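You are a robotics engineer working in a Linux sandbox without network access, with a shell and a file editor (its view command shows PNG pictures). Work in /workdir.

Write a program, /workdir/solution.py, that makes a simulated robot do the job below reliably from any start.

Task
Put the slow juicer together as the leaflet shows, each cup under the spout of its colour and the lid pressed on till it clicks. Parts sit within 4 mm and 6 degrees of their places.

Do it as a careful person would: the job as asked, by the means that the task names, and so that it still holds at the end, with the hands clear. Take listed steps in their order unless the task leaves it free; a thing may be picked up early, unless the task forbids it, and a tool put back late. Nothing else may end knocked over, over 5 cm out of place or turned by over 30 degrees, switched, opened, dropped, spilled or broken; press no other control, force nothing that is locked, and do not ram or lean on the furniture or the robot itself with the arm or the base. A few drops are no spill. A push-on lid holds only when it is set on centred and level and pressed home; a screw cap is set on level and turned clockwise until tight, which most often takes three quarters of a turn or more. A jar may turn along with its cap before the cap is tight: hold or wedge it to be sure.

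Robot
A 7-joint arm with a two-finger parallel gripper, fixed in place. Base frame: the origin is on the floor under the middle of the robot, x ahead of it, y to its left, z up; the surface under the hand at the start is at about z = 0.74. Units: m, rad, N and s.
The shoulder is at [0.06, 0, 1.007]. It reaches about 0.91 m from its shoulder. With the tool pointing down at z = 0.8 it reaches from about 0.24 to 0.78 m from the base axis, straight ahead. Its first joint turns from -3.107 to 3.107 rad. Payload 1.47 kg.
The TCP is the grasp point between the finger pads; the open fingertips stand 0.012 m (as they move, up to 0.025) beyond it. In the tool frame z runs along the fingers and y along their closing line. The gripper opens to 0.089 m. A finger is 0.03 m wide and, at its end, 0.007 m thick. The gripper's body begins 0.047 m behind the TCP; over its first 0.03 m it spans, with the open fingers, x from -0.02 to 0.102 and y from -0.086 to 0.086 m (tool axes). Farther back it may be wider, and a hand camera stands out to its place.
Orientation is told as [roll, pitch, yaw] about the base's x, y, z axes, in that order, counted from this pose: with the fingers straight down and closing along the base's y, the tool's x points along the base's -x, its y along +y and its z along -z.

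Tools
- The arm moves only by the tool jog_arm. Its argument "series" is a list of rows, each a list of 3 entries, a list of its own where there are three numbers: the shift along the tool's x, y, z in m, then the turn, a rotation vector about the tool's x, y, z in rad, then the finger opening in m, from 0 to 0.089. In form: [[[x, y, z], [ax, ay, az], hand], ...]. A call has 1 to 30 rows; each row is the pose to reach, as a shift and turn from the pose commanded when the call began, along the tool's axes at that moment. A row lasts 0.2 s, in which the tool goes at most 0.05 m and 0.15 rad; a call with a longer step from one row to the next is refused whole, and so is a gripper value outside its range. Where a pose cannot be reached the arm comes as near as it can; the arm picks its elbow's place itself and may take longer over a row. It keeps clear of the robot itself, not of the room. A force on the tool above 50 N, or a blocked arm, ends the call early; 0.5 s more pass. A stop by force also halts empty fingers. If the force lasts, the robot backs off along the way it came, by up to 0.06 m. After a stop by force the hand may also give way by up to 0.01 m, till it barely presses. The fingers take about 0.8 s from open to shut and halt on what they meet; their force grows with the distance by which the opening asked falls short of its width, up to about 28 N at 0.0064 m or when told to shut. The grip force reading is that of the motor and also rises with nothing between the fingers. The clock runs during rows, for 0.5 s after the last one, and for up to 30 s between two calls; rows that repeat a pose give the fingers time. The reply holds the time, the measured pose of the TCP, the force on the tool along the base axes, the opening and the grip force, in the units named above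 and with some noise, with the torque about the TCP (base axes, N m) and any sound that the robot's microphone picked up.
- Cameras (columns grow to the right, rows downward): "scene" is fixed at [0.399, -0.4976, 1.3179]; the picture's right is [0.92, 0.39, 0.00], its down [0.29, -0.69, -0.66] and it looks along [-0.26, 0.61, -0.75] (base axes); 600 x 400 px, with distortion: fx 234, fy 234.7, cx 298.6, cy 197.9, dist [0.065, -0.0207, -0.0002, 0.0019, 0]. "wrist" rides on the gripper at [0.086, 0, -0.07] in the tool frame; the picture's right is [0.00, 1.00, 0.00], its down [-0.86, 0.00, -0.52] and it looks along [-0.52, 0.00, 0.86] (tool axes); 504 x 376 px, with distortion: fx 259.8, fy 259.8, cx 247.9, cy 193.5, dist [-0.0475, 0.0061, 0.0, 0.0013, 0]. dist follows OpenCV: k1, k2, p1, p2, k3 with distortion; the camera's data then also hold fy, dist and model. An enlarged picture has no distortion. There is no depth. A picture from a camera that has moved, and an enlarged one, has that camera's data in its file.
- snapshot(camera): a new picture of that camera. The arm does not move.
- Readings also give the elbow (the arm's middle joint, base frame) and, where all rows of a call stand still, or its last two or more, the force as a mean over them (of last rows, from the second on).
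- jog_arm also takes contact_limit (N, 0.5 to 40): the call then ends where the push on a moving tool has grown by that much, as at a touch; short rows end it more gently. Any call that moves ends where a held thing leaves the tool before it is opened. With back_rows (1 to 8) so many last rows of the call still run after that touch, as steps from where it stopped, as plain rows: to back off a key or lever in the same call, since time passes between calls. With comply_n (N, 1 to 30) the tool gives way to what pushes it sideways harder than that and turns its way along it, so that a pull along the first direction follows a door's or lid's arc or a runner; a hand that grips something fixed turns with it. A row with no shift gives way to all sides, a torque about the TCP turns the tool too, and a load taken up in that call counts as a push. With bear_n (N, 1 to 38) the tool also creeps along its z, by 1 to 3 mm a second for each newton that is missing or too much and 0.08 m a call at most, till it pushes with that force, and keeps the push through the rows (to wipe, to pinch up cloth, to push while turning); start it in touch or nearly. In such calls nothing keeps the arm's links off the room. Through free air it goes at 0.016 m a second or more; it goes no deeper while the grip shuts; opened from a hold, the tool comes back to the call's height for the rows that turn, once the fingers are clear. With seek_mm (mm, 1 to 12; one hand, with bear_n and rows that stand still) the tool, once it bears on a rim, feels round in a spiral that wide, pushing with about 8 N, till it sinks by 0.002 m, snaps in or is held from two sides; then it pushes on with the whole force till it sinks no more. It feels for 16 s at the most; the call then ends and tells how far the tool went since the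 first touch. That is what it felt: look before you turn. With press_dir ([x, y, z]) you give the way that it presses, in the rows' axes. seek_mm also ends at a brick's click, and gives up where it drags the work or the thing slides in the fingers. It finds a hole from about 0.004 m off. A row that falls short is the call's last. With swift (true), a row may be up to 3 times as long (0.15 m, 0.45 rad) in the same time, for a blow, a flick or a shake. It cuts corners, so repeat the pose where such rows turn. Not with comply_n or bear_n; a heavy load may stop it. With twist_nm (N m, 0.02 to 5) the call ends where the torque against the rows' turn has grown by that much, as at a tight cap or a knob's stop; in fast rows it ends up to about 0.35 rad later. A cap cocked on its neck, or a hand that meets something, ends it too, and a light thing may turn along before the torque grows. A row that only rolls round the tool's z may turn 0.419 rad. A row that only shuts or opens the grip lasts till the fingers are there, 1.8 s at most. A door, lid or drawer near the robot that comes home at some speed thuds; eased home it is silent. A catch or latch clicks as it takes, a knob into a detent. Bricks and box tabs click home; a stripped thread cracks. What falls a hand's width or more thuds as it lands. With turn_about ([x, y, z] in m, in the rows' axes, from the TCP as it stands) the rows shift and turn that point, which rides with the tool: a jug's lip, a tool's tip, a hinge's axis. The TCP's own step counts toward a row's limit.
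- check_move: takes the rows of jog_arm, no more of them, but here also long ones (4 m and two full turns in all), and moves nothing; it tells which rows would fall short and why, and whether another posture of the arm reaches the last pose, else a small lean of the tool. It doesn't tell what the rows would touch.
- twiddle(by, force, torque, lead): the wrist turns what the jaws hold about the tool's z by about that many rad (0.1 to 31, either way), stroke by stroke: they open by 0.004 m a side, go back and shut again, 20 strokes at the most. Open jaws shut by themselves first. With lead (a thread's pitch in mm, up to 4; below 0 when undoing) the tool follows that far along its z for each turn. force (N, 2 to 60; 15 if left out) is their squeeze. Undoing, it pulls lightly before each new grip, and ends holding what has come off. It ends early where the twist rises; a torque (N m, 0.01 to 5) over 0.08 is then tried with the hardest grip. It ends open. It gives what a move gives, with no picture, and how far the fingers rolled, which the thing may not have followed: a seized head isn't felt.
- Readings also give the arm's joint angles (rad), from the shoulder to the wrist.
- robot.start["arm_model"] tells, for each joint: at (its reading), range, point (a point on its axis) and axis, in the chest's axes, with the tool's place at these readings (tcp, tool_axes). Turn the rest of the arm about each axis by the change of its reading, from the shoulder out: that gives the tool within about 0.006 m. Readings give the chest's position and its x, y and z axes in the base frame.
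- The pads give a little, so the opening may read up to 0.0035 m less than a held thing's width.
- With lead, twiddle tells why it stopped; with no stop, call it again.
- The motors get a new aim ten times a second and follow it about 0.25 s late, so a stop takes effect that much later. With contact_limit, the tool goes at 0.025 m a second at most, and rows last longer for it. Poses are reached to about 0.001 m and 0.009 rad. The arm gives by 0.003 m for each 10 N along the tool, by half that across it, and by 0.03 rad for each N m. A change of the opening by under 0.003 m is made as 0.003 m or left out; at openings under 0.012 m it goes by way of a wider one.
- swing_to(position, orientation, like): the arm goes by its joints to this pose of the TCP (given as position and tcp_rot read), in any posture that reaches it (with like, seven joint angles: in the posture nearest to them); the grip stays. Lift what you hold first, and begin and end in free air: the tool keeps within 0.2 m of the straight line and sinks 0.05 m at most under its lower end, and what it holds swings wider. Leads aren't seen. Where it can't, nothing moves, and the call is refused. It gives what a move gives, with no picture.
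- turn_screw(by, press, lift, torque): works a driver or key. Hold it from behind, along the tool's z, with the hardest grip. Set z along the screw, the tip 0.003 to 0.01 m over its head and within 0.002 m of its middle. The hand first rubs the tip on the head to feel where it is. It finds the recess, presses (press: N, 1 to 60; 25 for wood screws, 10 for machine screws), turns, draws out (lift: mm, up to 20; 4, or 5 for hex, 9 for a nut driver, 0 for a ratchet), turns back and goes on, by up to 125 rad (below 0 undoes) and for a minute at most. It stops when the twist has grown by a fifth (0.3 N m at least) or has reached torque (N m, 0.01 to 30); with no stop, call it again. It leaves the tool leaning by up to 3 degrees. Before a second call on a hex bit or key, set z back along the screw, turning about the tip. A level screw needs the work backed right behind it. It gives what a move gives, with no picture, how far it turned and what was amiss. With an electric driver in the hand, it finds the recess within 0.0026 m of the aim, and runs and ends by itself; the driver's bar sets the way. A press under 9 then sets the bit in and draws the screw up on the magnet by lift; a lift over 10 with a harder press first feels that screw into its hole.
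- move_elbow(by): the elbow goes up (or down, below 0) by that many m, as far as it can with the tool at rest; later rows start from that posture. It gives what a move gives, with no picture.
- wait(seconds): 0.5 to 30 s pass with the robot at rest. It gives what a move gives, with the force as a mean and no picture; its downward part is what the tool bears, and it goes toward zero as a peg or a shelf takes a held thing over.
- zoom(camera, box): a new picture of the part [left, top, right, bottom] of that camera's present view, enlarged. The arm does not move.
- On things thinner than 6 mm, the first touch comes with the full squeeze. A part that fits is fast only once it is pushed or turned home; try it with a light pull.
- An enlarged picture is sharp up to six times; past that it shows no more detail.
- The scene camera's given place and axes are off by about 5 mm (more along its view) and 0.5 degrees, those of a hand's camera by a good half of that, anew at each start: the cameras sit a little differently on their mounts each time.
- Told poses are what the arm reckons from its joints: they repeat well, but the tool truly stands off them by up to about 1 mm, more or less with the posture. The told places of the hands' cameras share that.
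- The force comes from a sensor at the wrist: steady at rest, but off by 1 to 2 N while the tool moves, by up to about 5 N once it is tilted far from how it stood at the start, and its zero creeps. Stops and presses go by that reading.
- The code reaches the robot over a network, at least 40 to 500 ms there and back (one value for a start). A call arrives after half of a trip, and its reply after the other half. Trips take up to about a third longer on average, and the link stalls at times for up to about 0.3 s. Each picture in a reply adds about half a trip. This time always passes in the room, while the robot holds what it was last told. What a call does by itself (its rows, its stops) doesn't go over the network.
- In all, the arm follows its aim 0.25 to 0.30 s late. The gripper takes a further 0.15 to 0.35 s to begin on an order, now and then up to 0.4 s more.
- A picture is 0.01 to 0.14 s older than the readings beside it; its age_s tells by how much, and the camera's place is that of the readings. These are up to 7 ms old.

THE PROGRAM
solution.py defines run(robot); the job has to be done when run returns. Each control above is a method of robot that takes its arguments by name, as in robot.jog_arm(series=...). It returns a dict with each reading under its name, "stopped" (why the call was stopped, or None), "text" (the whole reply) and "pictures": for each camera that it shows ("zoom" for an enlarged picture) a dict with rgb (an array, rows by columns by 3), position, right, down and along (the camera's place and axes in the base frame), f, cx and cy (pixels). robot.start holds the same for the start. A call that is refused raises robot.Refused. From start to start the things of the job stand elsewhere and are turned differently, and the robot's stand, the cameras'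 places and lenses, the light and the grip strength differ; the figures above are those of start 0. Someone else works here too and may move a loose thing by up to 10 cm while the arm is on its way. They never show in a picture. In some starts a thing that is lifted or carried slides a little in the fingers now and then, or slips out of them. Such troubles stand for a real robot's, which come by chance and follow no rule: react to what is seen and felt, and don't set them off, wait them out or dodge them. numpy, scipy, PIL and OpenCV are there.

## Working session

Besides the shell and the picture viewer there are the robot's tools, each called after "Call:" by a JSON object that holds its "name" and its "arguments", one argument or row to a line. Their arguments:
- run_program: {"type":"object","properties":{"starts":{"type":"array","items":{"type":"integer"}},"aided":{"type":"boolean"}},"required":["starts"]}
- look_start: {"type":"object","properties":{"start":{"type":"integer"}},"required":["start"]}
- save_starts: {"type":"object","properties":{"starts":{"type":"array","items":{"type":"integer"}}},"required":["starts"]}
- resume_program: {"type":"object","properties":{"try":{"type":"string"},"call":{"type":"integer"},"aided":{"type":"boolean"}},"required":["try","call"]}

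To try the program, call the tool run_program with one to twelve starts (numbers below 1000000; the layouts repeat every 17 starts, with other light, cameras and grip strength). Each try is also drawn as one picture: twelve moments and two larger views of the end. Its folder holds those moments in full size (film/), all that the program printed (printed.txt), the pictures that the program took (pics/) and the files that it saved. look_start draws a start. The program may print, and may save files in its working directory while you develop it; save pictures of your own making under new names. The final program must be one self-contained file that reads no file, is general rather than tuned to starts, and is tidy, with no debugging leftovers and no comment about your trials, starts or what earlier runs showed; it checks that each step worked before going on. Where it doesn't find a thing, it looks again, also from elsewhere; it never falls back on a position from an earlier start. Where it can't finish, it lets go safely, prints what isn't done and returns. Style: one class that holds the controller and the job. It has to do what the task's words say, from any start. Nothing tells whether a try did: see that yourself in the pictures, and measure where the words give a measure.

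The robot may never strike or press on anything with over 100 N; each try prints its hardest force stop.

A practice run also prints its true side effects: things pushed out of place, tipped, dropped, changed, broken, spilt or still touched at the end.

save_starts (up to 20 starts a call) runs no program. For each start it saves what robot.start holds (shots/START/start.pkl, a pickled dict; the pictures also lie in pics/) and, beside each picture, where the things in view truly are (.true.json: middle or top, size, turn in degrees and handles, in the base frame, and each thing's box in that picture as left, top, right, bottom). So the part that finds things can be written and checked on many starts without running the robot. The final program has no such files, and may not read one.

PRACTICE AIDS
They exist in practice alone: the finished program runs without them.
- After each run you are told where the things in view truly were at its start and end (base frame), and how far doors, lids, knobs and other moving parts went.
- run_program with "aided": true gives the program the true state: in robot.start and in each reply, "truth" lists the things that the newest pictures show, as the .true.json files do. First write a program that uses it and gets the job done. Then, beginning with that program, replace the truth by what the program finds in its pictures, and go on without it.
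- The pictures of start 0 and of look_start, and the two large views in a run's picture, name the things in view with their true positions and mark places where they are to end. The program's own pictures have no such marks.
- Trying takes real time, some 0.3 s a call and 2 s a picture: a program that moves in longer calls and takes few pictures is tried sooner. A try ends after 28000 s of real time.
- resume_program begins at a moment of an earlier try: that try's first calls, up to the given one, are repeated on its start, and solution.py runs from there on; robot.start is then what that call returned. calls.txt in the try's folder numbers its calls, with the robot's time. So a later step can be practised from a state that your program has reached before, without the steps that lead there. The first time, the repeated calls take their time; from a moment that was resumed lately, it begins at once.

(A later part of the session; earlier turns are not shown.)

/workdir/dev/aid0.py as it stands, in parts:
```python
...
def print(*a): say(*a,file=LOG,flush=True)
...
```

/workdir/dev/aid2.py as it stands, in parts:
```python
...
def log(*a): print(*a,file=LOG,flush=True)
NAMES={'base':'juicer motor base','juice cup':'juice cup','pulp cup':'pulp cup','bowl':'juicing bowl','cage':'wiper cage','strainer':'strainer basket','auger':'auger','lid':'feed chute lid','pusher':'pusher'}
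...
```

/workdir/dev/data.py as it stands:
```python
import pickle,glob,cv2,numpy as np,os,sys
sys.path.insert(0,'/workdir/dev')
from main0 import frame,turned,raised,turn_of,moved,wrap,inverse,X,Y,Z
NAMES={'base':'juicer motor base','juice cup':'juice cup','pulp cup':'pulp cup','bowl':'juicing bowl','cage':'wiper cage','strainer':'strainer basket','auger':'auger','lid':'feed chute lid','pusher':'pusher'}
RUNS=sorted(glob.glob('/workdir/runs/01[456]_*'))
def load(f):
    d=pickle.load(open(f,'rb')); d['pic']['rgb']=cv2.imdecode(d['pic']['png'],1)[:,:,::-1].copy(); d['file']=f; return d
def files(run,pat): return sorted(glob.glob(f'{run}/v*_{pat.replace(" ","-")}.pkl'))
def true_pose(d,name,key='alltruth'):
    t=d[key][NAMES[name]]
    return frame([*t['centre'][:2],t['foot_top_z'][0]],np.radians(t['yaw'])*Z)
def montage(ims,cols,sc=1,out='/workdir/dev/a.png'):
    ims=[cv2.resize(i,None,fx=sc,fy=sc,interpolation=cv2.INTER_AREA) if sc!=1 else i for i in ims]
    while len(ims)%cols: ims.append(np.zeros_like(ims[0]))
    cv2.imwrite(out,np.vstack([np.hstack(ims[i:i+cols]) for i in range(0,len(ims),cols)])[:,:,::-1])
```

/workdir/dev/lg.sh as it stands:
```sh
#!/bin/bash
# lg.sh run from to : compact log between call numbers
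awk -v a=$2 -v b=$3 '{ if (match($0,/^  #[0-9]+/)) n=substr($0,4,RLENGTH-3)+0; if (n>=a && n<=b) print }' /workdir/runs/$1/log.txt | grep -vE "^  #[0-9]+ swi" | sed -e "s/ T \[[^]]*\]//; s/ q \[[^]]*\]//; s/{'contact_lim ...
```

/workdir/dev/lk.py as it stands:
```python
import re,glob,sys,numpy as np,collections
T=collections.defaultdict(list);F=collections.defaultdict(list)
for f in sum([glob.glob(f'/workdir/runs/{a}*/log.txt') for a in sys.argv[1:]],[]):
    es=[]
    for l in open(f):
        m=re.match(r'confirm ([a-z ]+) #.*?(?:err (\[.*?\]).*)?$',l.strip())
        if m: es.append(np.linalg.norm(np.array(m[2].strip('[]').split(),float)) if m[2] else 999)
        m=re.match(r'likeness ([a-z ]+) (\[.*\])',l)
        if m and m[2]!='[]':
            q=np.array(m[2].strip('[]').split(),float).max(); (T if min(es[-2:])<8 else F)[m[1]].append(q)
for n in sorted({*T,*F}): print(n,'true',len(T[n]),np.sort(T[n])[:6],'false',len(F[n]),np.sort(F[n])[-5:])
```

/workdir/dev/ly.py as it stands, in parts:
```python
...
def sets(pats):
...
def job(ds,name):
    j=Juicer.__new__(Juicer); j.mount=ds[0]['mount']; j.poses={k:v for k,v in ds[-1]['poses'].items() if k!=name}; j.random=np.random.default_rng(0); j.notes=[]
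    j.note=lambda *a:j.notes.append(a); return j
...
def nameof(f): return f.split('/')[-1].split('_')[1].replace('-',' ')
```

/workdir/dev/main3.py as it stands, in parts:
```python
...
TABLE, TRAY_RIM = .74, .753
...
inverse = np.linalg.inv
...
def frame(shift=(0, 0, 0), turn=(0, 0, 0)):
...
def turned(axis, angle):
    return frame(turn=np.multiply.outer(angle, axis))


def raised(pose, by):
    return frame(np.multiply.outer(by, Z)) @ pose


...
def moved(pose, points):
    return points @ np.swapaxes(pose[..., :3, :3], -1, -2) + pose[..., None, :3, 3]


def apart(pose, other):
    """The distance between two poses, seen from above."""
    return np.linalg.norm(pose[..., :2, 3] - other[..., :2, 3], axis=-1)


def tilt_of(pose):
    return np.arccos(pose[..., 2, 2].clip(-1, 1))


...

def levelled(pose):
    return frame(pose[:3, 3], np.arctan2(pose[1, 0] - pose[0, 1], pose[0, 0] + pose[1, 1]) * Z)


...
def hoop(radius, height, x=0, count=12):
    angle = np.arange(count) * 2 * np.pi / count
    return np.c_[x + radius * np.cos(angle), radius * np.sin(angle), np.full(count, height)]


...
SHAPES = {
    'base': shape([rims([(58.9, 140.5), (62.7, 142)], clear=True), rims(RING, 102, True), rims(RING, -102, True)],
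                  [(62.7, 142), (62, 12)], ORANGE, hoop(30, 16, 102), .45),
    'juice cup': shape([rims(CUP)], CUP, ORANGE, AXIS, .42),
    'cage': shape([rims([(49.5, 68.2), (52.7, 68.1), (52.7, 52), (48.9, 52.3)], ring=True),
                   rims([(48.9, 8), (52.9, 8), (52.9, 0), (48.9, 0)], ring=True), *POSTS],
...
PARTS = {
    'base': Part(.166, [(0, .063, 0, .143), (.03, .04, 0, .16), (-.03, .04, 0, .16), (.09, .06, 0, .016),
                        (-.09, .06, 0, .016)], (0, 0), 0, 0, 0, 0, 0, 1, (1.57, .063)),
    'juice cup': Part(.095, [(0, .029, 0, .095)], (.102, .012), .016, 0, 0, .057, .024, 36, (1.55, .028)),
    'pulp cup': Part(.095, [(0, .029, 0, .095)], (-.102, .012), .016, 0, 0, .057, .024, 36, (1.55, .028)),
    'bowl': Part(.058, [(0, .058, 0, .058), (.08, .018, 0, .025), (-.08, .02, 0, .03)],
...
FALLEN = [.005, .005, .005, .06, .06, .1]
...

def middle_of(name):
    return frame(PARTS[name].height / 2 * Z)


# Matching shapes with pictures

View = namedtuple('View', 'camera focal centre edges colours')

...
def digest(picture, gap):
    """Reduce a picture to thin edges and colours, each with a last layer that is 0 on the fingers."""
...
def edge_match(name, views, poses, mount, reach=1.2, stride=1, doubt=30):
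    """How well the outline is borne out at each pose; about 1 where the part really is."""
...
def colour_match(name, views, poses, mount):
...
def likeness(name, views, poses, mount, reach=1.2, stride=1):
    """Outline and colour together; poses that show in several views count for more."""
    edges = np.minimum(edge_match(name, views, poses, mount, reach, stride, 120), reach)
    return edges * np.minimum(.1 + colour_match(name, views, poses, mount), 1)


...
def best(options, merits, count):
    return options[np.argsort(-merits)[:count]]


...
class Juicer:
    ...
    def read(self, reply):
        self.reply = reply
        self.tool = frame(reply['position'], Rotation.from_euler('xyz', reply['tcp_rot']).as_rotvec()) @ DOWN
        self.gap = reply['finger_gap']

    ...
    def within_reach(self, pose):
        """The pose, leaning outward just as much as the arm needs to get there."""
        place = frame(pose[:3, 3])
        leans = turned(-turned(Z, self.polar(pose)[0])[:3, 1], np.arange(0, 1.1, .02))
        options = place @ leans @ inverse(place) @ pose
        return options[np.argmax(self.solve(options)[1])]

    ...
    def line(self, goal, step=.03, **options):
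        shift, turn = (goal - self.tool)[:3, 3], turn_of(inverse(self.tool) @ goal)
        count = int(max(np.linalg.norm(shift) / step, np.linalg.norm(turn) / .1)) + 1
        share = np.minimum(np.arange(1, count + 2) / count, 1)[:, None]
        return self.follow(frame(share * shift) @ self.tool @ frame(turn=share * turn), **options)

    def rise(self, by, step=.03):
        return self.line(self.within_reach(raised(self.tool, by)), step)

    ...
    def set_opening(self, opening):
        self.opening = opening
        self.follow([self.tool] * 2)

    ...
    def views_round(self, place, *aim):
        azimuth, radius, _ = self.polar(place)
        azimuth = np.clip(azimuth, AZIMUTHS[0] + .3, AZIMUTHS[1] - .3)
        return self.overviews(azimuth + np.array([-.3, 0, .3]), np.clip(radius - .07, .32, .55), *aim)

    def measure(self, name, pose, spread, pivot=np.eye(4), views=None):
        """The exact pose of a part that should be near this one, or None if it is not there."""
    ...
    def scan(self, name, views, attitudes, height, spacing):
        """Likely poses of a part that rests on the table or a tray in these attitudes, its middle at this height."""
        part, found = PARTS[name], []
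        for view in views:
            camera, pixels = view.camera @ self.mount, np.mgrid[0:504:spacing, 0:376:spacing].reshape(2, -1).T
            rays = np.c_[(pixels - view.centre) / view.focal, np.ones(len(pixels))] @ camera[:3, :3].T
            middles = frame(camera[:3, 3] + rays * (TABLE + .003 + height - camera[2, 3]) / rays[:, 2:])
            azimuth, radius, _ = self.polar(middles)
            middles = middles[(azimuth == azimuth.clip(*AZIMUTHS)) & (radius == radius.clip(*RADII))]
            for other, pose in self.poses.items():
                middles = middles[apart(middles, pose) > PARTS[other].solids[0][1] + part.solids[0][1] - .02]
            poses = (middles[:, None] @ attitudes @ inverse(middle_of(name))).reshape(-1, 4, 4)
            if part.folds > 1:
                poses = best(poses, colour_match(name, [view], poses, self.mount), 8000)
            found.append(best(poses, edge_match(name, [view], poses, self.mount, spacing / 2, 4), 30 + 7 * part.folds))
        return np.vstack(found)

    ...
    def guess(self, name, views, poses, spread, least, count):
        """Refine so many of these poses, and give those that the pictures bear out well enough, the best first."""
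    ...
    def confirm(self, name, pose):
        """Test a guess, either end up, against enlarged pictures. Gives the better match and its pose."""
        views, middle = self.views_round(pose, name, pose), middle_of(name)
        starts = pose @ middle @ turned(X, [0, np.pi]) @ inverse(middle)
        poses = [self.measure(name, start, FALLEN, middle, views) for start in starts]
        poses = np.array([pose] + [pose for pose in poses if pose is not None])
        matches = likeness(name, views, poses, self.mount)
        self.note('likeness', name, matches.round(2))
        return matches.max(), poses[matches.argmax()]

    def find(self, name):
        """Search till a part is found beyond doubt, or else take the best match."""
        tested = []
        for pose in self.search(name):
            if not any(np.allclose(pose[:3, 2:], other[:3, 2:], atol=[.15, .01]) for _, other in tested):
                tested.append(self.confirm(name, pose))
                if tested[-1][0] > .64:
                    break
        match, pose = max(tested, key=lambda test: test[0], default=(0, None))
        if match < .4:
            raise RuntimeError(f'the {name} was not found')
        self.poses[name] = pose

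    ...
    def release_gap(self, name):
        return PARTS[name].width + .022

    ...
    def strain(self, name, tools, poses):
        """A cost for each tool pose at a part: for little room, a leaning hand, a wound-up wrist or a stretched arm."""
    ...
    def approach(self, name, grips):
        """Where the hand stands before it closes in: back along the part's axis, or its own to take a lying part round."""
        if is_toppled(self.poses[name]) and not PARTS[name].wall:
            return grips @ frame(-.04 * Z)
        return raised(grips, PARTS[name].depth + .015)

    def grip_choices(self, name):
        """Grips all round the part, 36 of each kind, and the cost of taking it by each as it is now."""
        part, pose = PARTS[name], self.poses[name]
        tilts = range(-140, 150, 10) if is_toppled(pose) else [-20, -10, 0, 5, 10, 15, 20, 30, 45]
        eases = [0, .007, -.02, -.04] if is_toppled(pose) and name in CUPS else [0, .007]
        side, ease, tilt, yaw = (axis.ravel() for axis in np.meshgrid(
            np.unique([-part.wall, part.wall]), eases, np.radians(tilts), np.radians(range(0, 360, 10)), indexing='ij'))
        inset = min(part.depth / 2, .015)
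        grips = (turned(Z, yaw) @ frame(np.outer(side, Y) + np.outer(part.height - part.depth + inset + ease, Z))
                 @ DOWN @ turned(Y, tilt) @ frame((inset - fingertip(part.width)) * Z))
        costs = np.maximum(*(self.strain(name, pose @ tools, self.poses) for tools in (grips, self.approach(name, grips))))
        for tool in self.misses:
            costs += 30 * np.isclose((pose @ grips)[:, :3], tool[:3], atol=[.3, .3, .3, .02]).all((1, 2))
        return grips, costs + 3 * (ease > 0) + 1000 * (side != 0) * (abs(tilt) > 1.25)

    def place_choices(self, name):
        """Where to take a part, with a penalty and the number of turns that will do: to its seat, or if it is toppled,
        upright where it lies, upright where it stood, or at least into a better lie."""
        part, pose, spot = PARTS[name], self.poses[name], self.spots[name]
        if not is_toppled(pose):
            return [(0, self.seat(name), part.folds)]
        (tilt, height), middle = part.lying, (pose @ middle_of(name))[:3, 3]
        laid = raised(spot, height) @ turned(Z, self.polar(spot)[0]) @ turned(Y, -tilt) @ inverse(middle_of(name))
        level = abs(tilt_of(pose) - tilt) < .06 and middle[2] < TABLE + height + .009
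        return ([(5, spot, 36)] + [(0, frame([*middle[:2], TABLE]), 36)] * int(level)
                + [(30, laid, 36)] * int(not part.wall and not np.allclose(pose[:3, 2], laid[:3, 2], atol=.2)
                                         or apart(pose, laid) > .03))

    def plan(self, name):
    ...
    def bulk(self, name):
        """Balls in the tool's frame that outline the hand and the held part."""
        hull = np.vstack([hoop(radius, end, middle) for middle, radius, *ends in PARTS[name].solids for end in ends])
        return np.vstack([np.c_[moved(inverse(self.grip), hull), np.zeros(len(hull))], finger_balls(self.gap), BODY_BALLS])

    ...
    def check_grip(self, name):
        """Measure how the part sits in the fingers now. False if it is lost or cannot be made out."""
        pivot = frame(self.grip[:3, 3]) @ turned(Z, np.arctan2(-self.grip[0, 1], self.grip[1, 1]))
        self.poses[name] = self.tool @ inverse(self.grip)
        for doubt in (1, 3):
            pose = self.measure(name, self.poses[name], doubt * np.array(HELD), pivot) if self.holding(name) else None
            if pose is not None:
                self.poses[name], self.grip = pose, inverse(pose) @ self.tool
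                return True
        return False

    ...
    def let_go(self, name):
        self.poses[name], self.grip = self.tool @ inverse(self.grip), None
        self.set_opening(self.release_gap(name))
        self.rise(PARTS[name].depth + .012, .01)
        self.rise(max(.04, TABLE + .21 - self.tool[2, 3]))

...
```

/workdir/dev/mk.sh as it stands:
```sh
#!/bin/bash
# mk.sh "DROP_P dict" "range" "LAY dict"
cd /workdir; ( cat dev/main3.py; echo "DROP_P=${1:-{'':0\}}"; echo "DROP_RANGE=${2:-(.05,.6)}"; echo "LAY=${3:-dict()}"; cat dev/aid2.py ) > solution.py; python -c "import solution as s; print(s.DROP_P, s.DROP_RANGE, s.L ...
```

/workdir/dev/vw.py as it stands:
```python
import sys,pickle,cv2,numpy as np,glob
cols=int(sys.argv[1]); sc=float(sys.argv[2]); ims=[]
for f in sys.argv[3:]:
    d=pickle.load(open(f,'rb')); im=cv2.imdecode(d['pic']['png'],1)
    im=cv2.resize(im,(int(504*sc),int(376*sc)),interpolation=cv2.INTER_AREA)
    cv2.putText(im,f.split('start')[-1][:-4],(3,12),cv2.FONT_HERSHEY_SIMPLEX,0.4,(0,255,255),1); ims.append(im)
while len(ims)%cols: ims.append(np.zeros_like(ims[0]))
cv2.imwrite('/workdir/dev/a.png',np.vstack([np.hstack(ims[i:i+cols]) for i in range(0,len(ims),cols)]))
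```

View /workdir/dev/a.png

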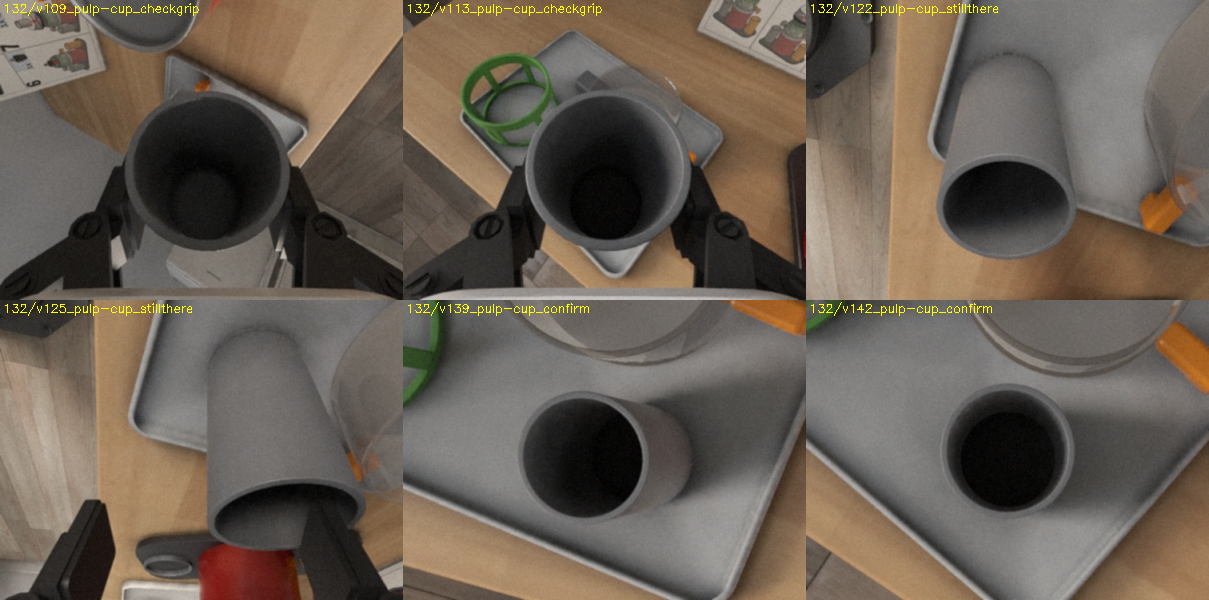

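```bash
cd /workdir && dev/lg.sh 026_start136 62 135 170 | grep -v "#[0-9]* jog"; python dev/vw.py 3 0.8 runs/026_start136/v071*.pkl runs/026_start136/v080*.pkl runs/026_start136/v125*.pkl runs/026_start136/v332*.pkl runs/026_start136/v335*.pkl runs/026_start136/v405*.pkl
```

```text
search pulp cup #75 q 0.57 d [0. 0. 0.] [-0.  0. -0.] at [0.4947 0.2629 0.7601] err [ 108.7 -178.1  -12.9] ttilt 89 tilt 2.2
confirm pulp cup #84 q 0.45 d [ 2.7 -4.8 -0.3] [-2. -2.  0.] at [0.4956 0.2598 0.7598] err [ 109.6 -181.2  -13.2] ttilt 89 tilt 3.9 0.95
confirm pulp cup #84 q 0.62 d [-0.  -1.9  7.2] [ 0.8 -1.8 -0.1] at [0.4931 0.2617 0.7673] err [ 107.1 -179.3   -5.7] ttilt 89 tilt 177.8 0.94
likeness pulp cup [0.26 0.49]
confirm pulp cup #93 q 0.16 d [-1.3 -2.9 -2.7] [ 2.6 -1.9 -0. ] at [0.268  0.2468 0.7877] err [-118.  -194.2   14.7] ttilt 89 tilt 1.1 0.23
confirm pulp cup #93 q 0.30 d [-2.5 -9.9  3.4] [-5.3 -0.3 -0. ] at [0.2681 0.2376 0.7942] err [-117.9 -203.4   21.2] ttilt 89 tilt 171.4 0.34
likeness pulp cup [0.02]
search pulp cup #93 q 0.48 d [0. 0. 0.] [-0.  0. -0.] at [0.4915 0.266  0.7864] err [ 105.5 -175.    13.4] ttilt 89 tilt 7.8
confirm pulp cup #102 q 0.42 d [ 0.2 -3.  -2.4] [ 1.  -2.4 -0.1] at [0.491  0.265  0.7837] err [ 105.  -176.    10.7] ttilt 89 tilt 10.1 0.8
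confirm pulp cup #102 q 0.58 d [-3.3 -0.1 -6.1] [3.6 2.5 0. ] at [0.4909 0.2636 0.7809] err [ 104.9 -177.4    7.9] ttilt 89 tilt 167.9 0.97
likeness pulp cup [0.2  0.46]
search pulp cup #102 q 0.67 d [0. 0. 0.] [ 0. -0.  0.] at [0.2478 0.7824 0.7713] err [-138.2  341.4   -1.7] ttilt 89 tilt 91.8
confirm pulp cup #111 q 0.29 d [0.3 5.4 0.3] [-1.3  1.9  0. ] at [0.2479 0.7889 0.7701] err [-138.1  347.9   -2.9] ttilt 89 tilt 93.7 0.46
confirm pulp cup #111 q 0.46 d [-0.4  5.8  6.3] [ 0.9  4.9 -0. ] at [0.2474 0.7889 0.7736] err [-138.6  347.9    0.6] ttilt 89 tilt 93.1 0.93
likeness pulp cup [0.14 0.39]
confirm pulp cup #120 q 0.50 d [ 1.6  1.2 -1.6] [-0.5  4.5  0. ] at [0.2499 0.6541 0.7669] err [-136.1  213.1   -6.1] ttilt 89 tilt 95.4 0.36
confirm pulp cup #120 q 0.47 d [10.7  3.1  4.1] [-0.4  3.3 -0. ] at [0.2592 0.6553 0.7737] err [-126.8  214.3    0.7] ttilt 89 tilt 92.5 0.48
likeness pulp cup [0.07 0.19 0.23]
search pulp cup #120 q 0.88 d [0. 0. 0.] [-0. -0. -0.] at [0.4956 0.2595 0.7132] err [ 109.6 -181.5  -59.8] ttilt 89 tilt 4.3
confirm pulp cup #129 q 0.66 d [-1.6  1.8  1.7] [ 1.3  1.9 -0. ] at [0.4952 0.2598 0.715 ] err [ 109.2 -181.2  -58. ] ttilt 89 tilt 2.5 0.97
confirm pulp cup #129 q 0.57 d [-0.3 -1.6  1.7] [ 0.5  1.2 -0.1] at [0.4964 0.2581 0.7149] err [ 110.4 -182.9  -58.1] ttilt 89 tilt 175.3 0.9
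likeness pulp cup [0.46 0.56 0.46]Traceback (most recent call last):
  File "/workdir/dev/vw.py", line 4, in <module>
    d=pickle.load(open(f,'rb')); im=cv2.imdecode(d['pic']['png'],1)
                  ~~~~^^^^^^^^
FileNotFoundError: [Errno 2] No such file or directory: 'runs/026_start136/v071*.pkl'
```

View /workdir/dev/a.png

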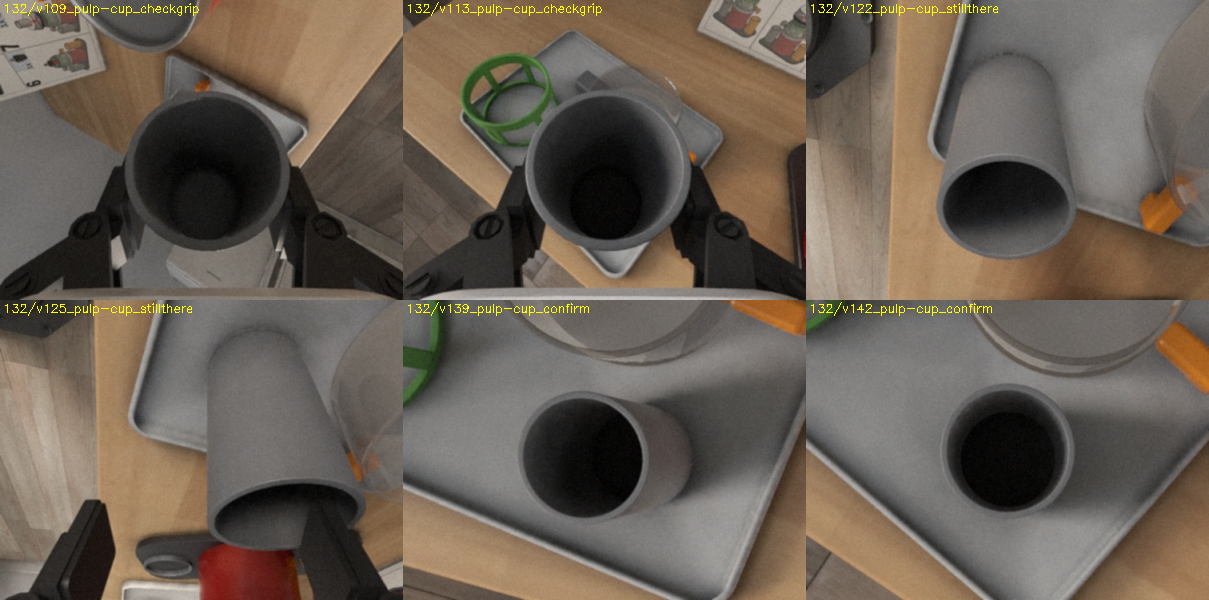

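```bash
cd /workdir && R=runs/026_start136; ls $R | grep -E "v0[67]|v12|v33|v40" | tr '\n' ' '; python dev/vw.py 3 0.8 $(ls $R/v0[67]*overview.pkl | head -3) $(ls $R/v12*confirm.pkl | tail -1) $(ls $R/v33*confirm.pkl | tail -1) $(ls $R/v40*stillthere.pkl | tail -1)
```

```text
v069_pulp-cup_overview.pkl v072_pulp-cup_overview.pkl v075_pulp-cup_overview.pkl v078_pulp-cup_confirm.pkl v120_pulp-cup_confirm.pkl v123_pulp-cup_confirm.pkl v126_pulp-cup_confirm.pkl v129_pulp-cup_confirm.pkl v330_pulp-cup_confirm.pkl v333_pulp-cup_confirm.pkl v336_pulp-cup_confirm.pkl v339_pulp-cup_overview.pkl v402_pulp-cup_stillthere.pkl v405_pulp-cup_stillthere.pkl 
```

View /workdir/dev/a.png

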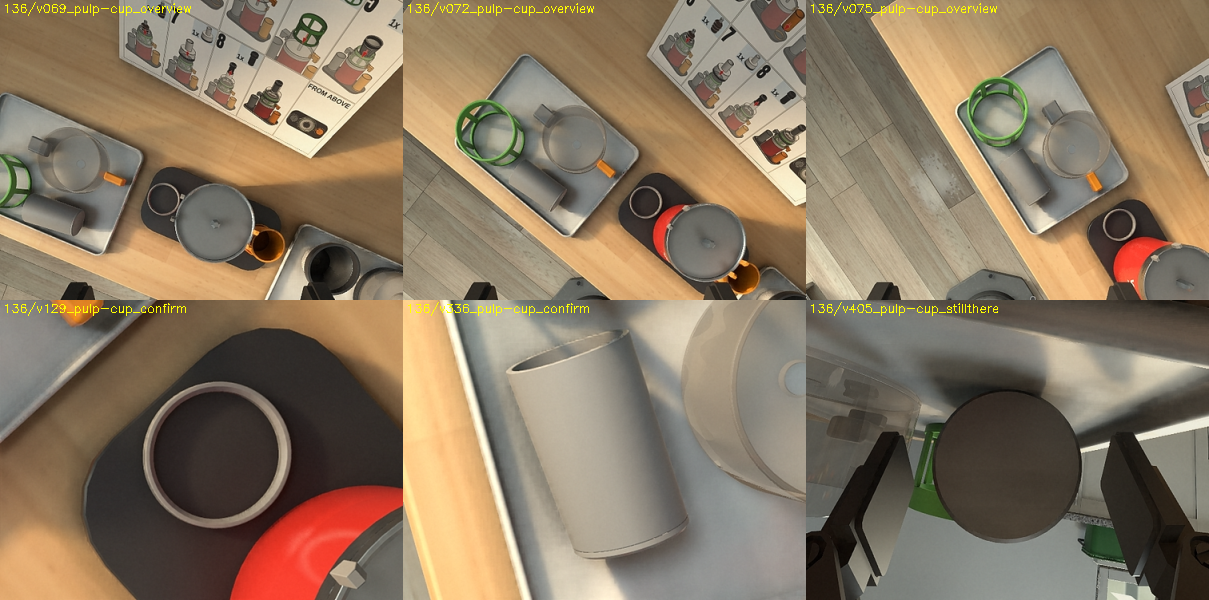

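```bash
cd /workdir; cat dev/ly.py; cat dev/t25.py; ls runs | grep -E "^02[0-6]" | tr '\n' ' '
```

```text
import sys,glob,pickle,cv2,numpy as np,time,re
sys.path.insert(0,'/workdir/dev')
import main3 as M
from main3 import *
from data import load,NAMES,montage
def sets(pats):
    out=[]
    for d in sorted(sum([glob.glob('/workdir/runs/'+p+'*') for p in pats],[])):
        fs=sorted(glob.glob(d+'/v*_overview.pkl'))[4:]
        i=0
        while i+2<len(fs):
            n=[int(f.split('/')[-1][1:4]) for f in fs[i:i+3]]
            if n[2]-n[0]<=8: out.append(fs[i:i+3]); i+=3
            else: i+=1
    return out
def job(ds,name):
    j=Juicer.__new__(Juicer); j.mount=ds[0]['mount']; j.poses={k:v for k,v in ds[-1]['poses'].items() if k!=name}; j.random=np.random.default_rng(0); j.notes=[]
    j.note=lambda *a:j.notes.append(a); return j
def overlay(d,name,pose,mount,col=(0,255,255),im=None):
    v=digest(d['pic'],d['gap']); im=d['pic']['rgb'].copy() if im is None else im
    pl=(inverse(v.camera@mount)@pose)[None]; pts,_,seen=outline(name,inverse(pl)[:,:3,3],1); px=project(v,moved(pl,pts))[0]
    return im,px[seen[0]]
def crop(d,name,pose,mount,centre,half=45,sc=3):
    im,px=overlay(d,name,pose,mount); v=digest(d['pic'],d['gap'])
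    c=project(v,moved(inverse(v.camera@mount),np.array([centre])))[0].astype(int)
    im=cv2.copyMakeBorder(im,600,600,600,600,0); c=c.clip(-500,1000)
    o=cv2.resize(im[c[1]-half+600:c[1]+half+600,c[0]-half+600:c[0]+half+600],None,fx=sc,fy=sc,interpolation=cv2.INTER_CUBIC)
    if o.shape[:2]!=(2*half*sc,2*half*sc): return np.zeros((2*half*sc,2*half*sc,3),np.uint8)
    for p in (px-c+half+.5)*sc: cv2.circle(o,p.astype(int).tolist(),1,(0,255,255),-1)
    return o
def nameof(f): return f.split('/')[-1].split('_')[1].replace('-',' ')
from ly import *
from multiprocessing import Pool
def go(a):
    fs,here,seed=a; ds=[load(f) for f in fs]; name=nameof(fs[0]); t=ds[-1]['alltruth'][NAMES[name]]
    views=[digest(d['pic'],d['gap']) for d in ds]; j=job(ds,name); j.random=np.random.default_rng(seed); mid=middle_of(name)
    t0=time.time(); P=j.guess(name,views,j.perched(name,views,frame(here)),FALLEN,.25,80)
    e=np.linalg.norm((P@mid)[:,:3,3]-t['centre'],axis=1); q=likeness(name,views,P,j.mount) if len(P) else []
    return f"{fs[0][14:26]} {name:9s} {t['tilt']:3d} {time.time()-t0:3.0f}s "+' '.join(f'{a:.2f}/{b*1e3:.0f}/{c:.0f}' for a,b,c in list(zip(q,e,np.degrees(tilt_of(P))))[:5])
if __name__=='__main__':
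    cv2.setNumThreads(1)
    A=[s for s in sets(['025_start136']) if nameof(s[0])=='bowl'][0]; B=sets(['023_start115'])[0]; c=load(B[-1])['alltruth']['pulp cup']['centre']
    with Pool(2) as p: print('\n'.join(p.map(go,[(A,[.5346,.1553,1.06],s) for s in range(6)]+[(B,[c[0]+.05,c[1]-.04,1.0],s) for s in range(0)],1)))
020_start103 021_start103 021_start109 022_start111 022_start112 022_start113 022_start114 023_start115 023_start116 023_start117 023_start118 024_start119 024_start120 024_start121 024_start122 024_start123 024_start124 024_start125 024_start126 024_start127 024_start128 024_start129 024_start130 025_start125 025_start131 025_start132 025_start133 025_start134 025_start135 025_start136 025_start137 026_start132 026_start133 026_start134 026_start136 026_start138 026_start139 026_start140 026_start141 
```

```bash
cd /workdir/dev && cp main3.py main3_before.py && python - <<'EOF'
s=open('main3.py').read()
s=s.replace('''def middle_of(name):
    return frame(PARTS[name].height / 2 * Z)
''','''def middle_of(name):
    return frame(PARTS[name].height / 2 * Z)


def hull_of(name):
    return np.vstack([hoop(radius, end, middle) for middle, radius, *ends in PARTS[name].solids for end in ends])
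''')
s=s.replace('''        hull = np.vstack([hoop(radius, end, middle) for middle, radius, *ends in PARTS[name].solids for end in ends])
''','''        hull = hull_of(name)
''')
s=s.replace('''    """Outline and colour together; poses that show in several views count for more."""
    edges = np.minimum(edge_match(name, views, poses, mount, reach, stride, 120), reach)
    return edges * np.minimum(.1 + colour_match(name, views, poses, mount), 1)
''','''    """Outline and colour together. Poses that show in several views count for more, those sunk in the table less."""
    edges = np.minimum(edge_match(name, views, poses, mount, reach, stride, 120), reach)
    sunk = moved(poses, SHAPES[name].edges[::4, 0])[..., 2].min(1) < TABLE - .014
    return edges * np.minimum(.1 + colour_match(name, views, poses, mount), 1) / (1 + 2 * sunk)
''')
s=s.replace('''                poses = best(poses, colour_match(name, [view], poses, self.mount), 8000)
''','''                colours = colour_match(name, [view], poses, self.mount)
                poses = best(poses, colours, max(4000, (colours > .7).sum()))
''')
open('main3.py','w').write(s)
EOF
cat > t26.py <<'EOF'
from ly import *
import importlib
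from multiprocessing import Pool
def go(a):
    fs=a; ds=[load(f) for f in fs]; name=nameof(fs[0])
    ts=[d['truth'].get(NAMES[name]) for d in ds]
    t=next((x for x in ts if x),None)
    if not t or t['centre'][2]<.7 or sum(x is not None for x in ts)<2: return None
    out=f"{fs[0][14:31]} {name:9s} {t['tilt']:3d}"
    for mod in MODS:
        m=importlib.import_module(mod)
        views=[digest(d['pic'],d['gap']) for d in ds]; j=job(ds,name); j.__class__=m.Juicer; mid=middle_of(name); j.shoulder=np.array([.06,0,0])
        t0=time.time(); P=j.guess(name,views,(j.lying if t['tilt']>45 else j.standing)(name,views),FALLEN,.25,40)
        e=np.linalg.norm((P@mid)[:,:3,3]-t['centre'],axis=1); q=m.likeness(name,views,P,j.mount) if len(P) else []
        out+=f" |{time.time()-t0:3.0f}s "+' '.join(f'{a:.2f}/{b*1e3:.0f}' for a,b in list(zip(q,e))[:3])
    return out
MODS=sys.argv[2].split(',')
if __name__=='__main__':
    cv2.setNumThreads(1)
    S=[s for s in sets(['023','024','025','026']) if nameof(s[0])==sys.argv[1]]
    with Pool(2) as p: print('\n'.join(x for x in p.map(go,S,1) if x))
EOF
time python t26.py "pulp cup" main3_before,main3
```

```text
023_start115/v068 pulp cup   48 |  2s 0.45/483 0.45/319 0.36/271 |  1s 0.45/483 0.45/319 0.36/271
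023_start116/v068 pulp cup   89 |  2s 0.58/1 0.48/563 0.46/170 |  1s 0.58/1 0.48/563 0.46/170
024_start123/v275 pulp cup   89 |  2s 0.75/3 0.49/231 0.45/388 |  2s 0.75/3 0.49/231 0.44/503
024_start125/v027 pulp cup    0 |  1s 0.75/3 0.37/264 0.30/194 |  1s 0.75/3 0.37/264 0.30/194
025_start133/v072 pulp cup   95 |  2s 0.59/1 0.48/147 0.46/80 |  4s 0.67/377 0.59/1 0.53/415
025_start133/v117 pulp cup   95 |  2s 0.51/2 0.50/80 0.47/171 |  3s 0.51/2 0.47/171 0.43/102
025_start133/v153 pulp cup   95 |  2s 0.60/5 0.50/72 0.49/600 |  8s 0.60/5 0.43/239 0.41/495
025_start133/v189 pulp cup   95 |  2s 0.57/22 0.44/540 0.40/442 |  2s 0.57/22 0.44/540 0.40/442
025_start133/v234 pulp cup   95 |  2s 0.76/140 0.65/542 0.56/433 |  2s 0.76/140 0.65/542 0.56/433
025_start133/v270 pulp cup   95 |  2s 0.53/177 0.51/224 0.51/746 |  7s 0.53/177 0.52/224 0.48/741
025_start133/v315 pulp cup   95 |  2s 0.45/424 0.41/457 0.40/571 |  1s 0.45/424 0.41/457 0.40/571
025_start133/v372 pulp cup   89 |  2s 0.56/5 0.50/42 0.49/374 |  4s 0.68/408 0.65/440 0.57/508
025_start133/v417 pulp cup   89 |  2s 0.65/1 0.42/158 0.42/199 |  3s 0.65/1 0.45/161 0.42/199
025_start133/v453 pulp cup   89 |  2s 0.43/6 0.41/44 0.40/478 |  8s 0.53/42 0.49/3 0.43/212
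025_start133/v498 pulp cup   89 |  2s 0.52/444 0.47/575 0.37/546 |  2s 0.52/444 0.47/575 0.38/562
025_start133/v534 pulp cup   89 |  2s 0.65/514 0.64/152 0.56/455 |  2s 0.65/514 0.64/152 0.56/455
025_start133/v579 pulp cup   89 |  2s 0.47/714 0.45/20 0.41/491 |  7s 0.62/167 0.55/195 0.48/725
025_start133/v624 pulp cup   89 |  2s 0.53/167 0.44/306 0.40/605 |  1s 0.53/167 0.44/306 0.40/605
025_start135/v066 pulp cup   78 |  2s 0.69/278 0.62/7 0.57/256 |  3s 0.69/278 0.62/7 0.57/355
025_start136/v087 pulp cup    0 |  1s 0.89/3 0.46/133 0.35/175 |  1s 0.89/3 0.44/129 0.35/175
026_start132/v066 pulp cup   80 |  2s 0.55/1 0.41/213 0.41/306 |  3s 0.55/1 0.42/389 0.41/213
026_start132/v130 pulp cup    0 |  1s 0.61/2 0.60/290 |  1s 0.61/2 0.60/290
026_start132/v193 pulp cup    0 |  1s 0.59/9 0.51/305 |  1s 0.59/9 0.51/305
026_start132/v238 pulp cup    0 |  1s 0.50/346 0.29/688 |  1s 0.50/346 0.29/688
026_start132/v293 pulp cup    0 |  1s 0.59/2 0.53/290 |  1s 0.59/2 0.53/290
026_start132/v338 pulp cup    0 |  1s 0.60/9 0.47/313 0.29/146 |  1s 0.60/9 0.47/313 0.29/146
026_start132/v383 pulp cup    0 |  1s 0.31/696 |  1s 0.31/696
026_start132/v419 pulp cup    0 |  1s 0.61/1 0.28/278 |  1s 0.61/1 0.28/278
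026_start132/v476 pulp cup    0 |  1s 0.61/283 0.59/2 |  1s 0.61/283 0.59/2
026_start136/v069 pulp cup   89 |  2s 0.67/368 0.55/252 0.52/542 |  2s 0.67/368 0.60/292 0.55/236
026_start136/v132 pulp cup   89 |  2s 0.70/332 0.70/289 0.60/4 |  2s 0.73/318 0.60/4 0.50/289
026_start136/v186 pulp cup   89 |  2s 0.60/581 0.56/603 0.36/646 |  1s 0.60/581 0.55/604 0.36/646
026_start136/v231 pulp cup   89 |  2s 0.58/217 0.53/78 0.46/23 |  3s 0.58/217 0.53/78 0.46/23
026_start136/v285 pulp cup   89 |  2s 0.62/590 0.60/5 0.54/193 |  2s 0.62/590 0.60/5 0.54/193
026_start136/v339 pulp cup   89 |  2s 0.64/380 0.64/599 0.53/565 |  1s 0.64/380 0.64/599 0.53/565
026_start136/v357 pulp cup   89 |  2s 0.42/14 0.36/77 0.33/181 |  3s 0.42/14 0.36/77 0.33/546
026_start136/v480 pulp cup   89 |  2s 0.80/579 0.52/3 0.48/231 |  3s 0.80/579 0.52/3 0.48/230
026_start136/v551 pulp cup    0 |  1s 0.77/3 0.43/174 |  1s 0.77/3 0.43/174
real	1m27.327s
user	2m45.159s
sys	0m2.235s
```

```bash
cd /workdir/dev && python - <<'EOF'
s=open('main3.py').read()
s=s.replace('''                colours = colour_match(name, [view], poses, self.mount)
                poses = best(poses, colours, max(4000, (colours > .7).sum()))
''','''                poses = best(poses, colour_match(name, [view], poses, self.mount), 8000)
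''')
s=s.replace("tested[-1][0] > .64","tested[-1][0] > .58")
open('main3.py','w').write(s)
EOF
cd /workdir; python dev/lk.py 023 024 025 026; grep -E "likeness bowl|plan bowl|confirm bowl" runs/026_start136/log.txt | cut -c1-170 | awk '/likeness/{print prev; print} {prev=$0}' | grep -B1 -E "0\.[4-9]" | head -20; ls runs/026_start136 | grep bowl | tail -4; ls runs/026_start133 | grep cage | tail -3
```

```text
auger true 5 [0.84 0.87 0.95 0.98 1.03] false 0 []
bowl true 6 [0.86 1.14 1.19 1.2  1.2  1.2 ] false 47 [0.48 0.5  0.52 0.54 0.56]
cage true 5 [0.99 0.99 1.09 1.13 1.18] false 0 []
juice cup true 6 [0.7  0.73 0.87 0.89 0.93 1.1 ] false 2 [0.01 0.2 ]
lid true 1 [1.2] false 0 []
pulp cup true 12 [0.42 0.59 0.6  0.6  0.67 0.67] false 114 [0.51 0.52 0.54 0.56 0.57]
pusher true 6 [0.75 0.76 0.84 0.86 1.01 1.2 ] false 24 [0.25 0.28 0.33 0.34 0.39]
strainer true 4 [0.81 0.82 0.84 0.85] false 8 [0.01 0.01 0.03 0.03 0.23]
confirm bowl #623 q 0.23 d [ 8.2 -0.9  0.5] [ 1.5  6.9 -9.2] at [0.7381 0.05   0.7751] err [ 111.1 -215.   -22.9] ttilt 90 tyaw 120.0 yaw -172.0 tilt 173.3 0.67
likeness bowl [0.1]
confirm bowl #632 q 0.21 d [-5.3 -5.5  2. ] [3.  1.5 2.9] at [0.4084 0.041  0.7743] err [-218.6 -224.   -23.7] ttilt 90 tyaw 120.0 yaw -14.8 tilt 176.3 0.28
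likeness bowl [0.17]
confirm bowl #641 q 0.66 d [-4.5  0.6  3. ] [ 3.3 -0.2 -2.4] at [0.4951 0.1587 0.9127] err [-131.9 -106.3  114.7] ttilt 90 tyaw 120.0 yaw -80.3 tilt 179.2 0.6
likeness bowl [0.41 0.52 0.43]
confirm bowl #650 q 0.38 d [ 4.2 -0.4 -8.4] [ 1.   2.1 -4.2] at [0.8091 0.0523 0.7869] err [ 182.1 -212.7  -11.1] ttilt 90 tyaw 120.0 yaw 178.8 tilt 91.1 0.05
likeness bowl [0.08 0.14]
confirm bowl #659 q 0.27 d [-3.6 -2.   3.1] [-0.9  0.5 -1.3] at [ 0.3671 -0.0409  0.8009] err [-259.9 -305.9    2.9] ttilt 90 tyaw 120.0 yaw -175.9 tilt 88.3 0.02
likeness bowl [0.04 0.06]
confirm bowl #668 q 0.36 d [3.2 7.8 0.6] [-0.6 -0.8  1.2] at [0.6151 0.1682 0.7317] err [-11.9 -96.8 -66.3] ttilt 90 tyaw 120.0 yaw -66.3 tilt 97.3 0.59
likeness bowl [0.3]
confirm bowl #677 q 0.36 d [2.1 7.5 0.3] [-1.7 -3.1 -0. ] at [0.6309 0.1289 0.757 ] err [   3.9 -136.1  -41. ] ttilt 90 tyaw 120.0 yaw -54.1 tilt 93.4 0.75
likeness bowl [0.27 0.42]
confirm bowl #695 q 0.18 d [-2.6  1.3 -2.4] [4.4 1.6 1.3] at [0.9098 0.1361 0.7716] err [ 282.8 -128.9  -26.4] ttilt 90 tyaw 120.0 yaw 2.1 tilt 173.4 0.01
likeness bowl [0.01]
confirm bowl #704 q 0.63 d [-0.2 -1.9 -4.9] [-1.3 -0.1 -7.8] at [0.4943 0.1582 0.9135] err [-132.7 -106.8  115.5] ttilt 90 tyaw 120.0 yaw -82.8 tilt 178.7 0.78
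likeness bowl [0.45 0.54 0.51]
confirm bowl #713 q 0.33 d [-6.2  6.4  5.6] [-4.  -3.2 -8.2] at [0.7903 0.0471 0.8089] err [ 163.3 -217.9   10.9] ttilt 90 tyaw 120.0 yaw 173.2 tilt 90.4 0.01
likeness bowl [0.13 0.29]
v821_bowl_overview.pkl
v824_bowl_confirm.pkl
v827_bowl_confirm.pkl
v830_bowl_confirm.pkl
v125_cage_confirm.pkl
v128_cage_confirm.pkl
v131_cage_confirm.pkl
```

```bash
cd /workdir && cat > dev/lk2.py <<'EOF'
import re,glob,sys,numpy as np
out=[]
for f in sum([glob.glob(f'/workdir/runs/{a}*/log.txt') for a in sys.argv[1:]],[]):
    es=[]
    for l in open(f):
        m=re.match(r'confirm pulp cup #(\d+) q (\S+) .* at (\[.*?\]) (?:err (\[.*?\]))?.* tilt (\S+)',l.strip())
        if m:
            at=np.array(m[3].strip('[]').split(),float); t=np.radians(float(m[5]))
            es.append((float(m[2]),m[1],at,np.linalg.norm(np.array(m[4].strip('[]').split(),float)) if m[4] else 999,round(at[2]-.0475*abs(np.cos(t))-.028*abs(np.sin(t)),3),float(m[5])))
        m=re.match(r'likeness pulp cup (\[.*\])',l)
        if m and m[1]!='[]':
            q=np.array(m[1].strip('[]').split(),float).max(); b=max(es[-2:],key=lambda e:e[0])
            if q>.45 and b[4]>.726: out.append((q,f[14:26],b[1],round(b[3]),b[4],b[5]))
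for o in sorted(out): print(*o)
EOF
python dev/lk2.py 023 024 025 026; R=runs/026_start136; python dev/vw.py 3 0.8 $R/v821_bowl_overview.pkl $R/v824_bowl_confirm.pkl $R/v830_bowl_confirm.pkl runs/026_start133/v125_cage_confirm.pkl runs/026_start133/v131_cage_confirm.pkl; tail -14 $R/log.txt | grep -v END | cut -c1-200
```

```text
0.46 025_start133 150 168 0.732 93.3
0.46 026_start136 102 206 0.729 167.9
0.47 025_start133 222 539 0.73 90.4
0.47 025_start133 522 577 0.731 90.6
0.47 026_start132 308 294 0.742 168.9
0.47 026_start132 317 294 0.741 168.6
0.47 026_start132 81 102 0.729 178.1
0.47 026_start136 165 211 0.733 175.1
0.48 026_start136 147 212 0.739 175.4
0.48 026_start136 495 226 0.743 176.0
0.49 026_start132 154 297 0.742 167.2
0.49 026_start132 217 303 0.735 179.3
0.5 025_start133 177 72 0.728 91.3
0.5 026_start132 190 12 0.735 164.3
0.51 026_start136 300 212 0.738 175.0
0.52 025_start133 495 42 0.745 91.9
0.54 026_start132 90 108 0.757 178.3
0.57 024_start125 42 257 0.742 159.7
0.59 026_start132 145 1 0.745 0.8
0.6 025_start133 396 3 0.746 92.3
0.6 026_start136 336 5 0.747 88.4
0.67 025_start133 486 1 0.745 89.4
0.67 026_start132 500 2 0.745 0.6
0.68 025_start133 105 1 0.744 95.8
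0.69 026_start132 99 1 0.739 79.9
0.71 026_start136 522 5 0.746 88.4
0.76 026_start136 566 5 0.747 0.8
0.8 025_start136 102 5 0.747 0.9
0.94 025_start135 90 3 0.737 78.4
  #832 jog 2  t 1519.8 [0.4101, 0.0008, 1.1999] [-0.002, 0.0, 3.142] F [-0.3, 0.4, 0.0] T [-0.04, -0.07, -0.05] g 0.0269 0.0 q [-0.0, 1.7, 0.0] 
CPU 328.754843291 DONE {'pulp cup', 'juice cup'}
```

View /workdir/dev/a.png

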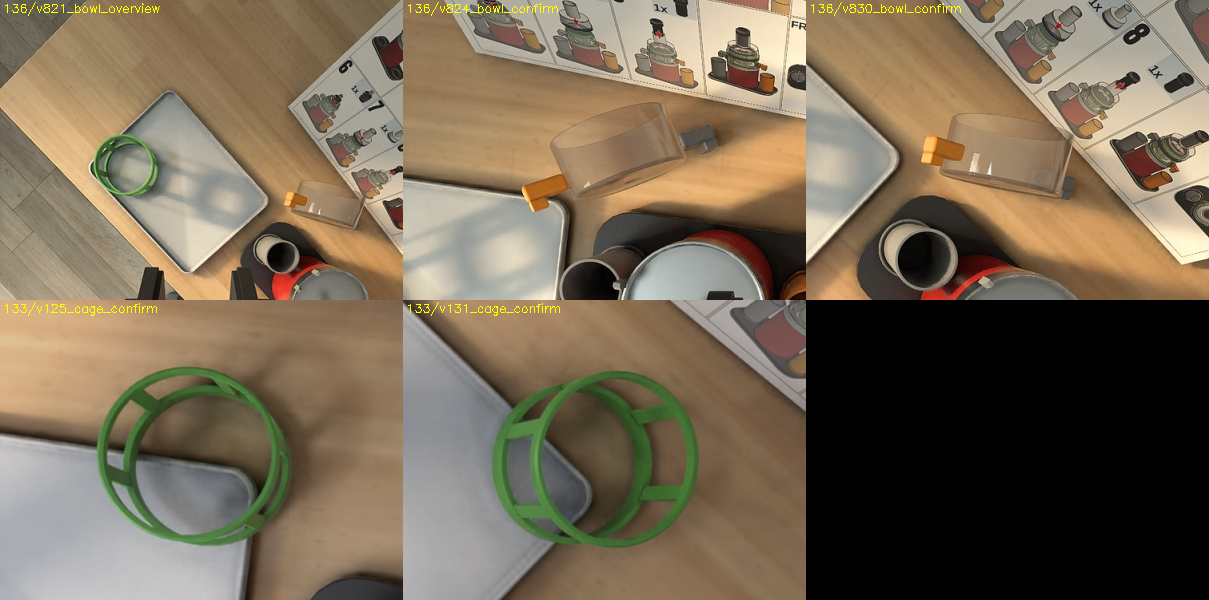

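```bash
cd /workdir/dev && python - <<'EOF'
s=open('main3.py').read()
def rep(a,b):
    global s
    assert s.count(a)==1,(s.count(a),a)
    s=s.replace(a,b)
rep('''def levelled(pose):''','''def is_upturned(pose):
    return tilt_of(pose) > 2.4


def levelled(pose):''')
rep('''def hull_of(name):
    return np.vstack([hoop(radius, end, middle) for middle, radius, *ends in PARTS[name].solids for end in ends])
''','''def flip_of(name):
    return frame(PARTS[name].height * Z, np.pi * X)
''')
rep('''        hull = hull_of(name)
''','''        hull = np.vstack([hoop(radius, end, middle) for middle, radius, *ends in PARTS[name].solids for end in ends])
''')
rep('''        views, middle = self.views_round(pose, name, pose), middle_of(name)
        starts = pose @ middle @ turned(X, [0, np.pi]) @ inverse(middle)
        poses = [self.measure(name, start, FALLEN, middle, views) for start in starts]
''','''        views = self.views_round(pose, name, pose)
        poses = [self.measure(name, start, FALLEN, middle_of(name), views) for start in (pose, pose @ flip_of(name))]
''')
rep('''        return matches.max(), poses[matches.argmax()]
''','''        pose = poses[matches.argmax()]
        return matches.max() - .1 * is_upturned(pose), pose
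''')
rep('''        return raised(grips, PARTS[name].depth + .015)
''','''        return raised(grips, np.copysign(PARTS[name].depth + .015, -grips[..., 2, 2]))
''')
rep('''        costs = np.maximum(*(self.strain(name, pose @ tools''','''        if name == 'cage' and is_upturned(pose):
            grips = flip_of(name) @ grips
        costs = np.maximum(*(self.strain(name, pose @ tools''')
rep('''        return ([(5, spot, 36)] + [(0, frame([*middle[:2], TABLE]), 36)] * int(level)
                + [(30, laid, 36)] * int(not part.wall and not np.allclose(pose[:3, 2], laid[:3, 2], atol=.2)
                                         or apart(pose, laid) > .03))
''','''        choices = [(5, spot, 36)]
        if abs(tilt_of(pose) - tilt) < .06 and middle[2] < TABLE + height + .009:
            choices.append((0, frame([*middle[:2], TABLE]), 36))
        if apart(pose, laid) > .03 or not np.allclose(pose[:3, 2], laid[:3, 2], atol=.2):
            choices.append((30, laid, 36))
        return choices
''')
rep('''        level = abs(tilt_of(pose) - tilt) < .06 and middle[2] < TABLE + height + .009
''','')
rep('''        self.poses[name], self.grip = self.tool @ inverse(self.grip), None
        self.set_opening(self.release_gap(name))
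        self.rise(PARTS[name].depth + .012, .01)
''','''        self.poses[name] = self.tool @ inverse(self.grip)
        clear, self.grip = self.poses[name] @ self.approach(name, self.grip), None
        self.set_opening(self.release_gap(name))
        self.line(self.within_reach(clear), .01)
''')
open('main3.py','w').write(s)
EOF
cd /workdir; grep -E "^(DROP_P|DROP_RANGE|LAY)=" runs/026_start133/solution.py; dev/mk.sh "{'':.4}" "(.03,.55)"
```

```text
DROP_P={'':.4}
DROP_RANGE=(.03,.55)
LAY=dict()
{'': 0.4} (0.03, 0.55) {}
```

Call:
{"name": "run_program", "arguments": {
  "starts": [133],
  "aided": true
}}

```text
start 133: the program ran to its end; ended at 357 s after 196 calls; force stops 0; side effects: none; picture: runs/027_start133/film.png
truly, at the start (base frame, m): juicer motor base middle [0.328, 0.334, 0.823], turned 129.0 degrees; juice cup middle [0.465, 0.18, 0.792], turned -123.0 degrees; pulp cup middle [0.103, 0.489, 0.792], turned -90.0 degrees; juicing bowl middle [0.18, 0.587, 0.774], turned -47.0 degrees; wiper cage middle [0.026, 0.616, 0.779], turned -47.0 degrees; strainer basket middle [0.558, 0.237, 0.786], turned -43.0 degrees; auger middle [0.534, 0.103, 0.79], turned -43.0 degrees; pusher middle [0.597, 0.022, 0.789], turned -43.0 degrees; feed chute lid middle [0.666, 0.119, 0.807], turned -43.0 degrees; white drying tray middle [0.586, 0.139, 0.746], turned -43.0 degrees
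truly, at the end (base frame, m): juicer motor base middle [0.328, 0.334, 0.823], turned 129.0 degrees; juice cup middle [0.264, 0.413, 0.799], turned -63.0 degrees; pulp cup middle [0.391, 0.254, 0.799], turned -158.0 degrees; juicing bowl middle [0.327, 0.334, 0.904], turned 129.0 degrees; wiper cage middle [0.17, 0.573, 0.779], turned 163.0 degrees; strainer basket middle [0.558, 0.237, 0.786], turned -43.0 degrees; auger middle [0.534, 0.103, 0.79], turned -43.0 degrees; pusher middle [0.597, 0.022, 0.789], turned -43.0 degrees; feed chute lid middle [0.666, 0.119, 0.807], turned -43.0 degrees
Stopped: the cage is out of reach. Not done: cage, strainer, auger, lid, pusher
```

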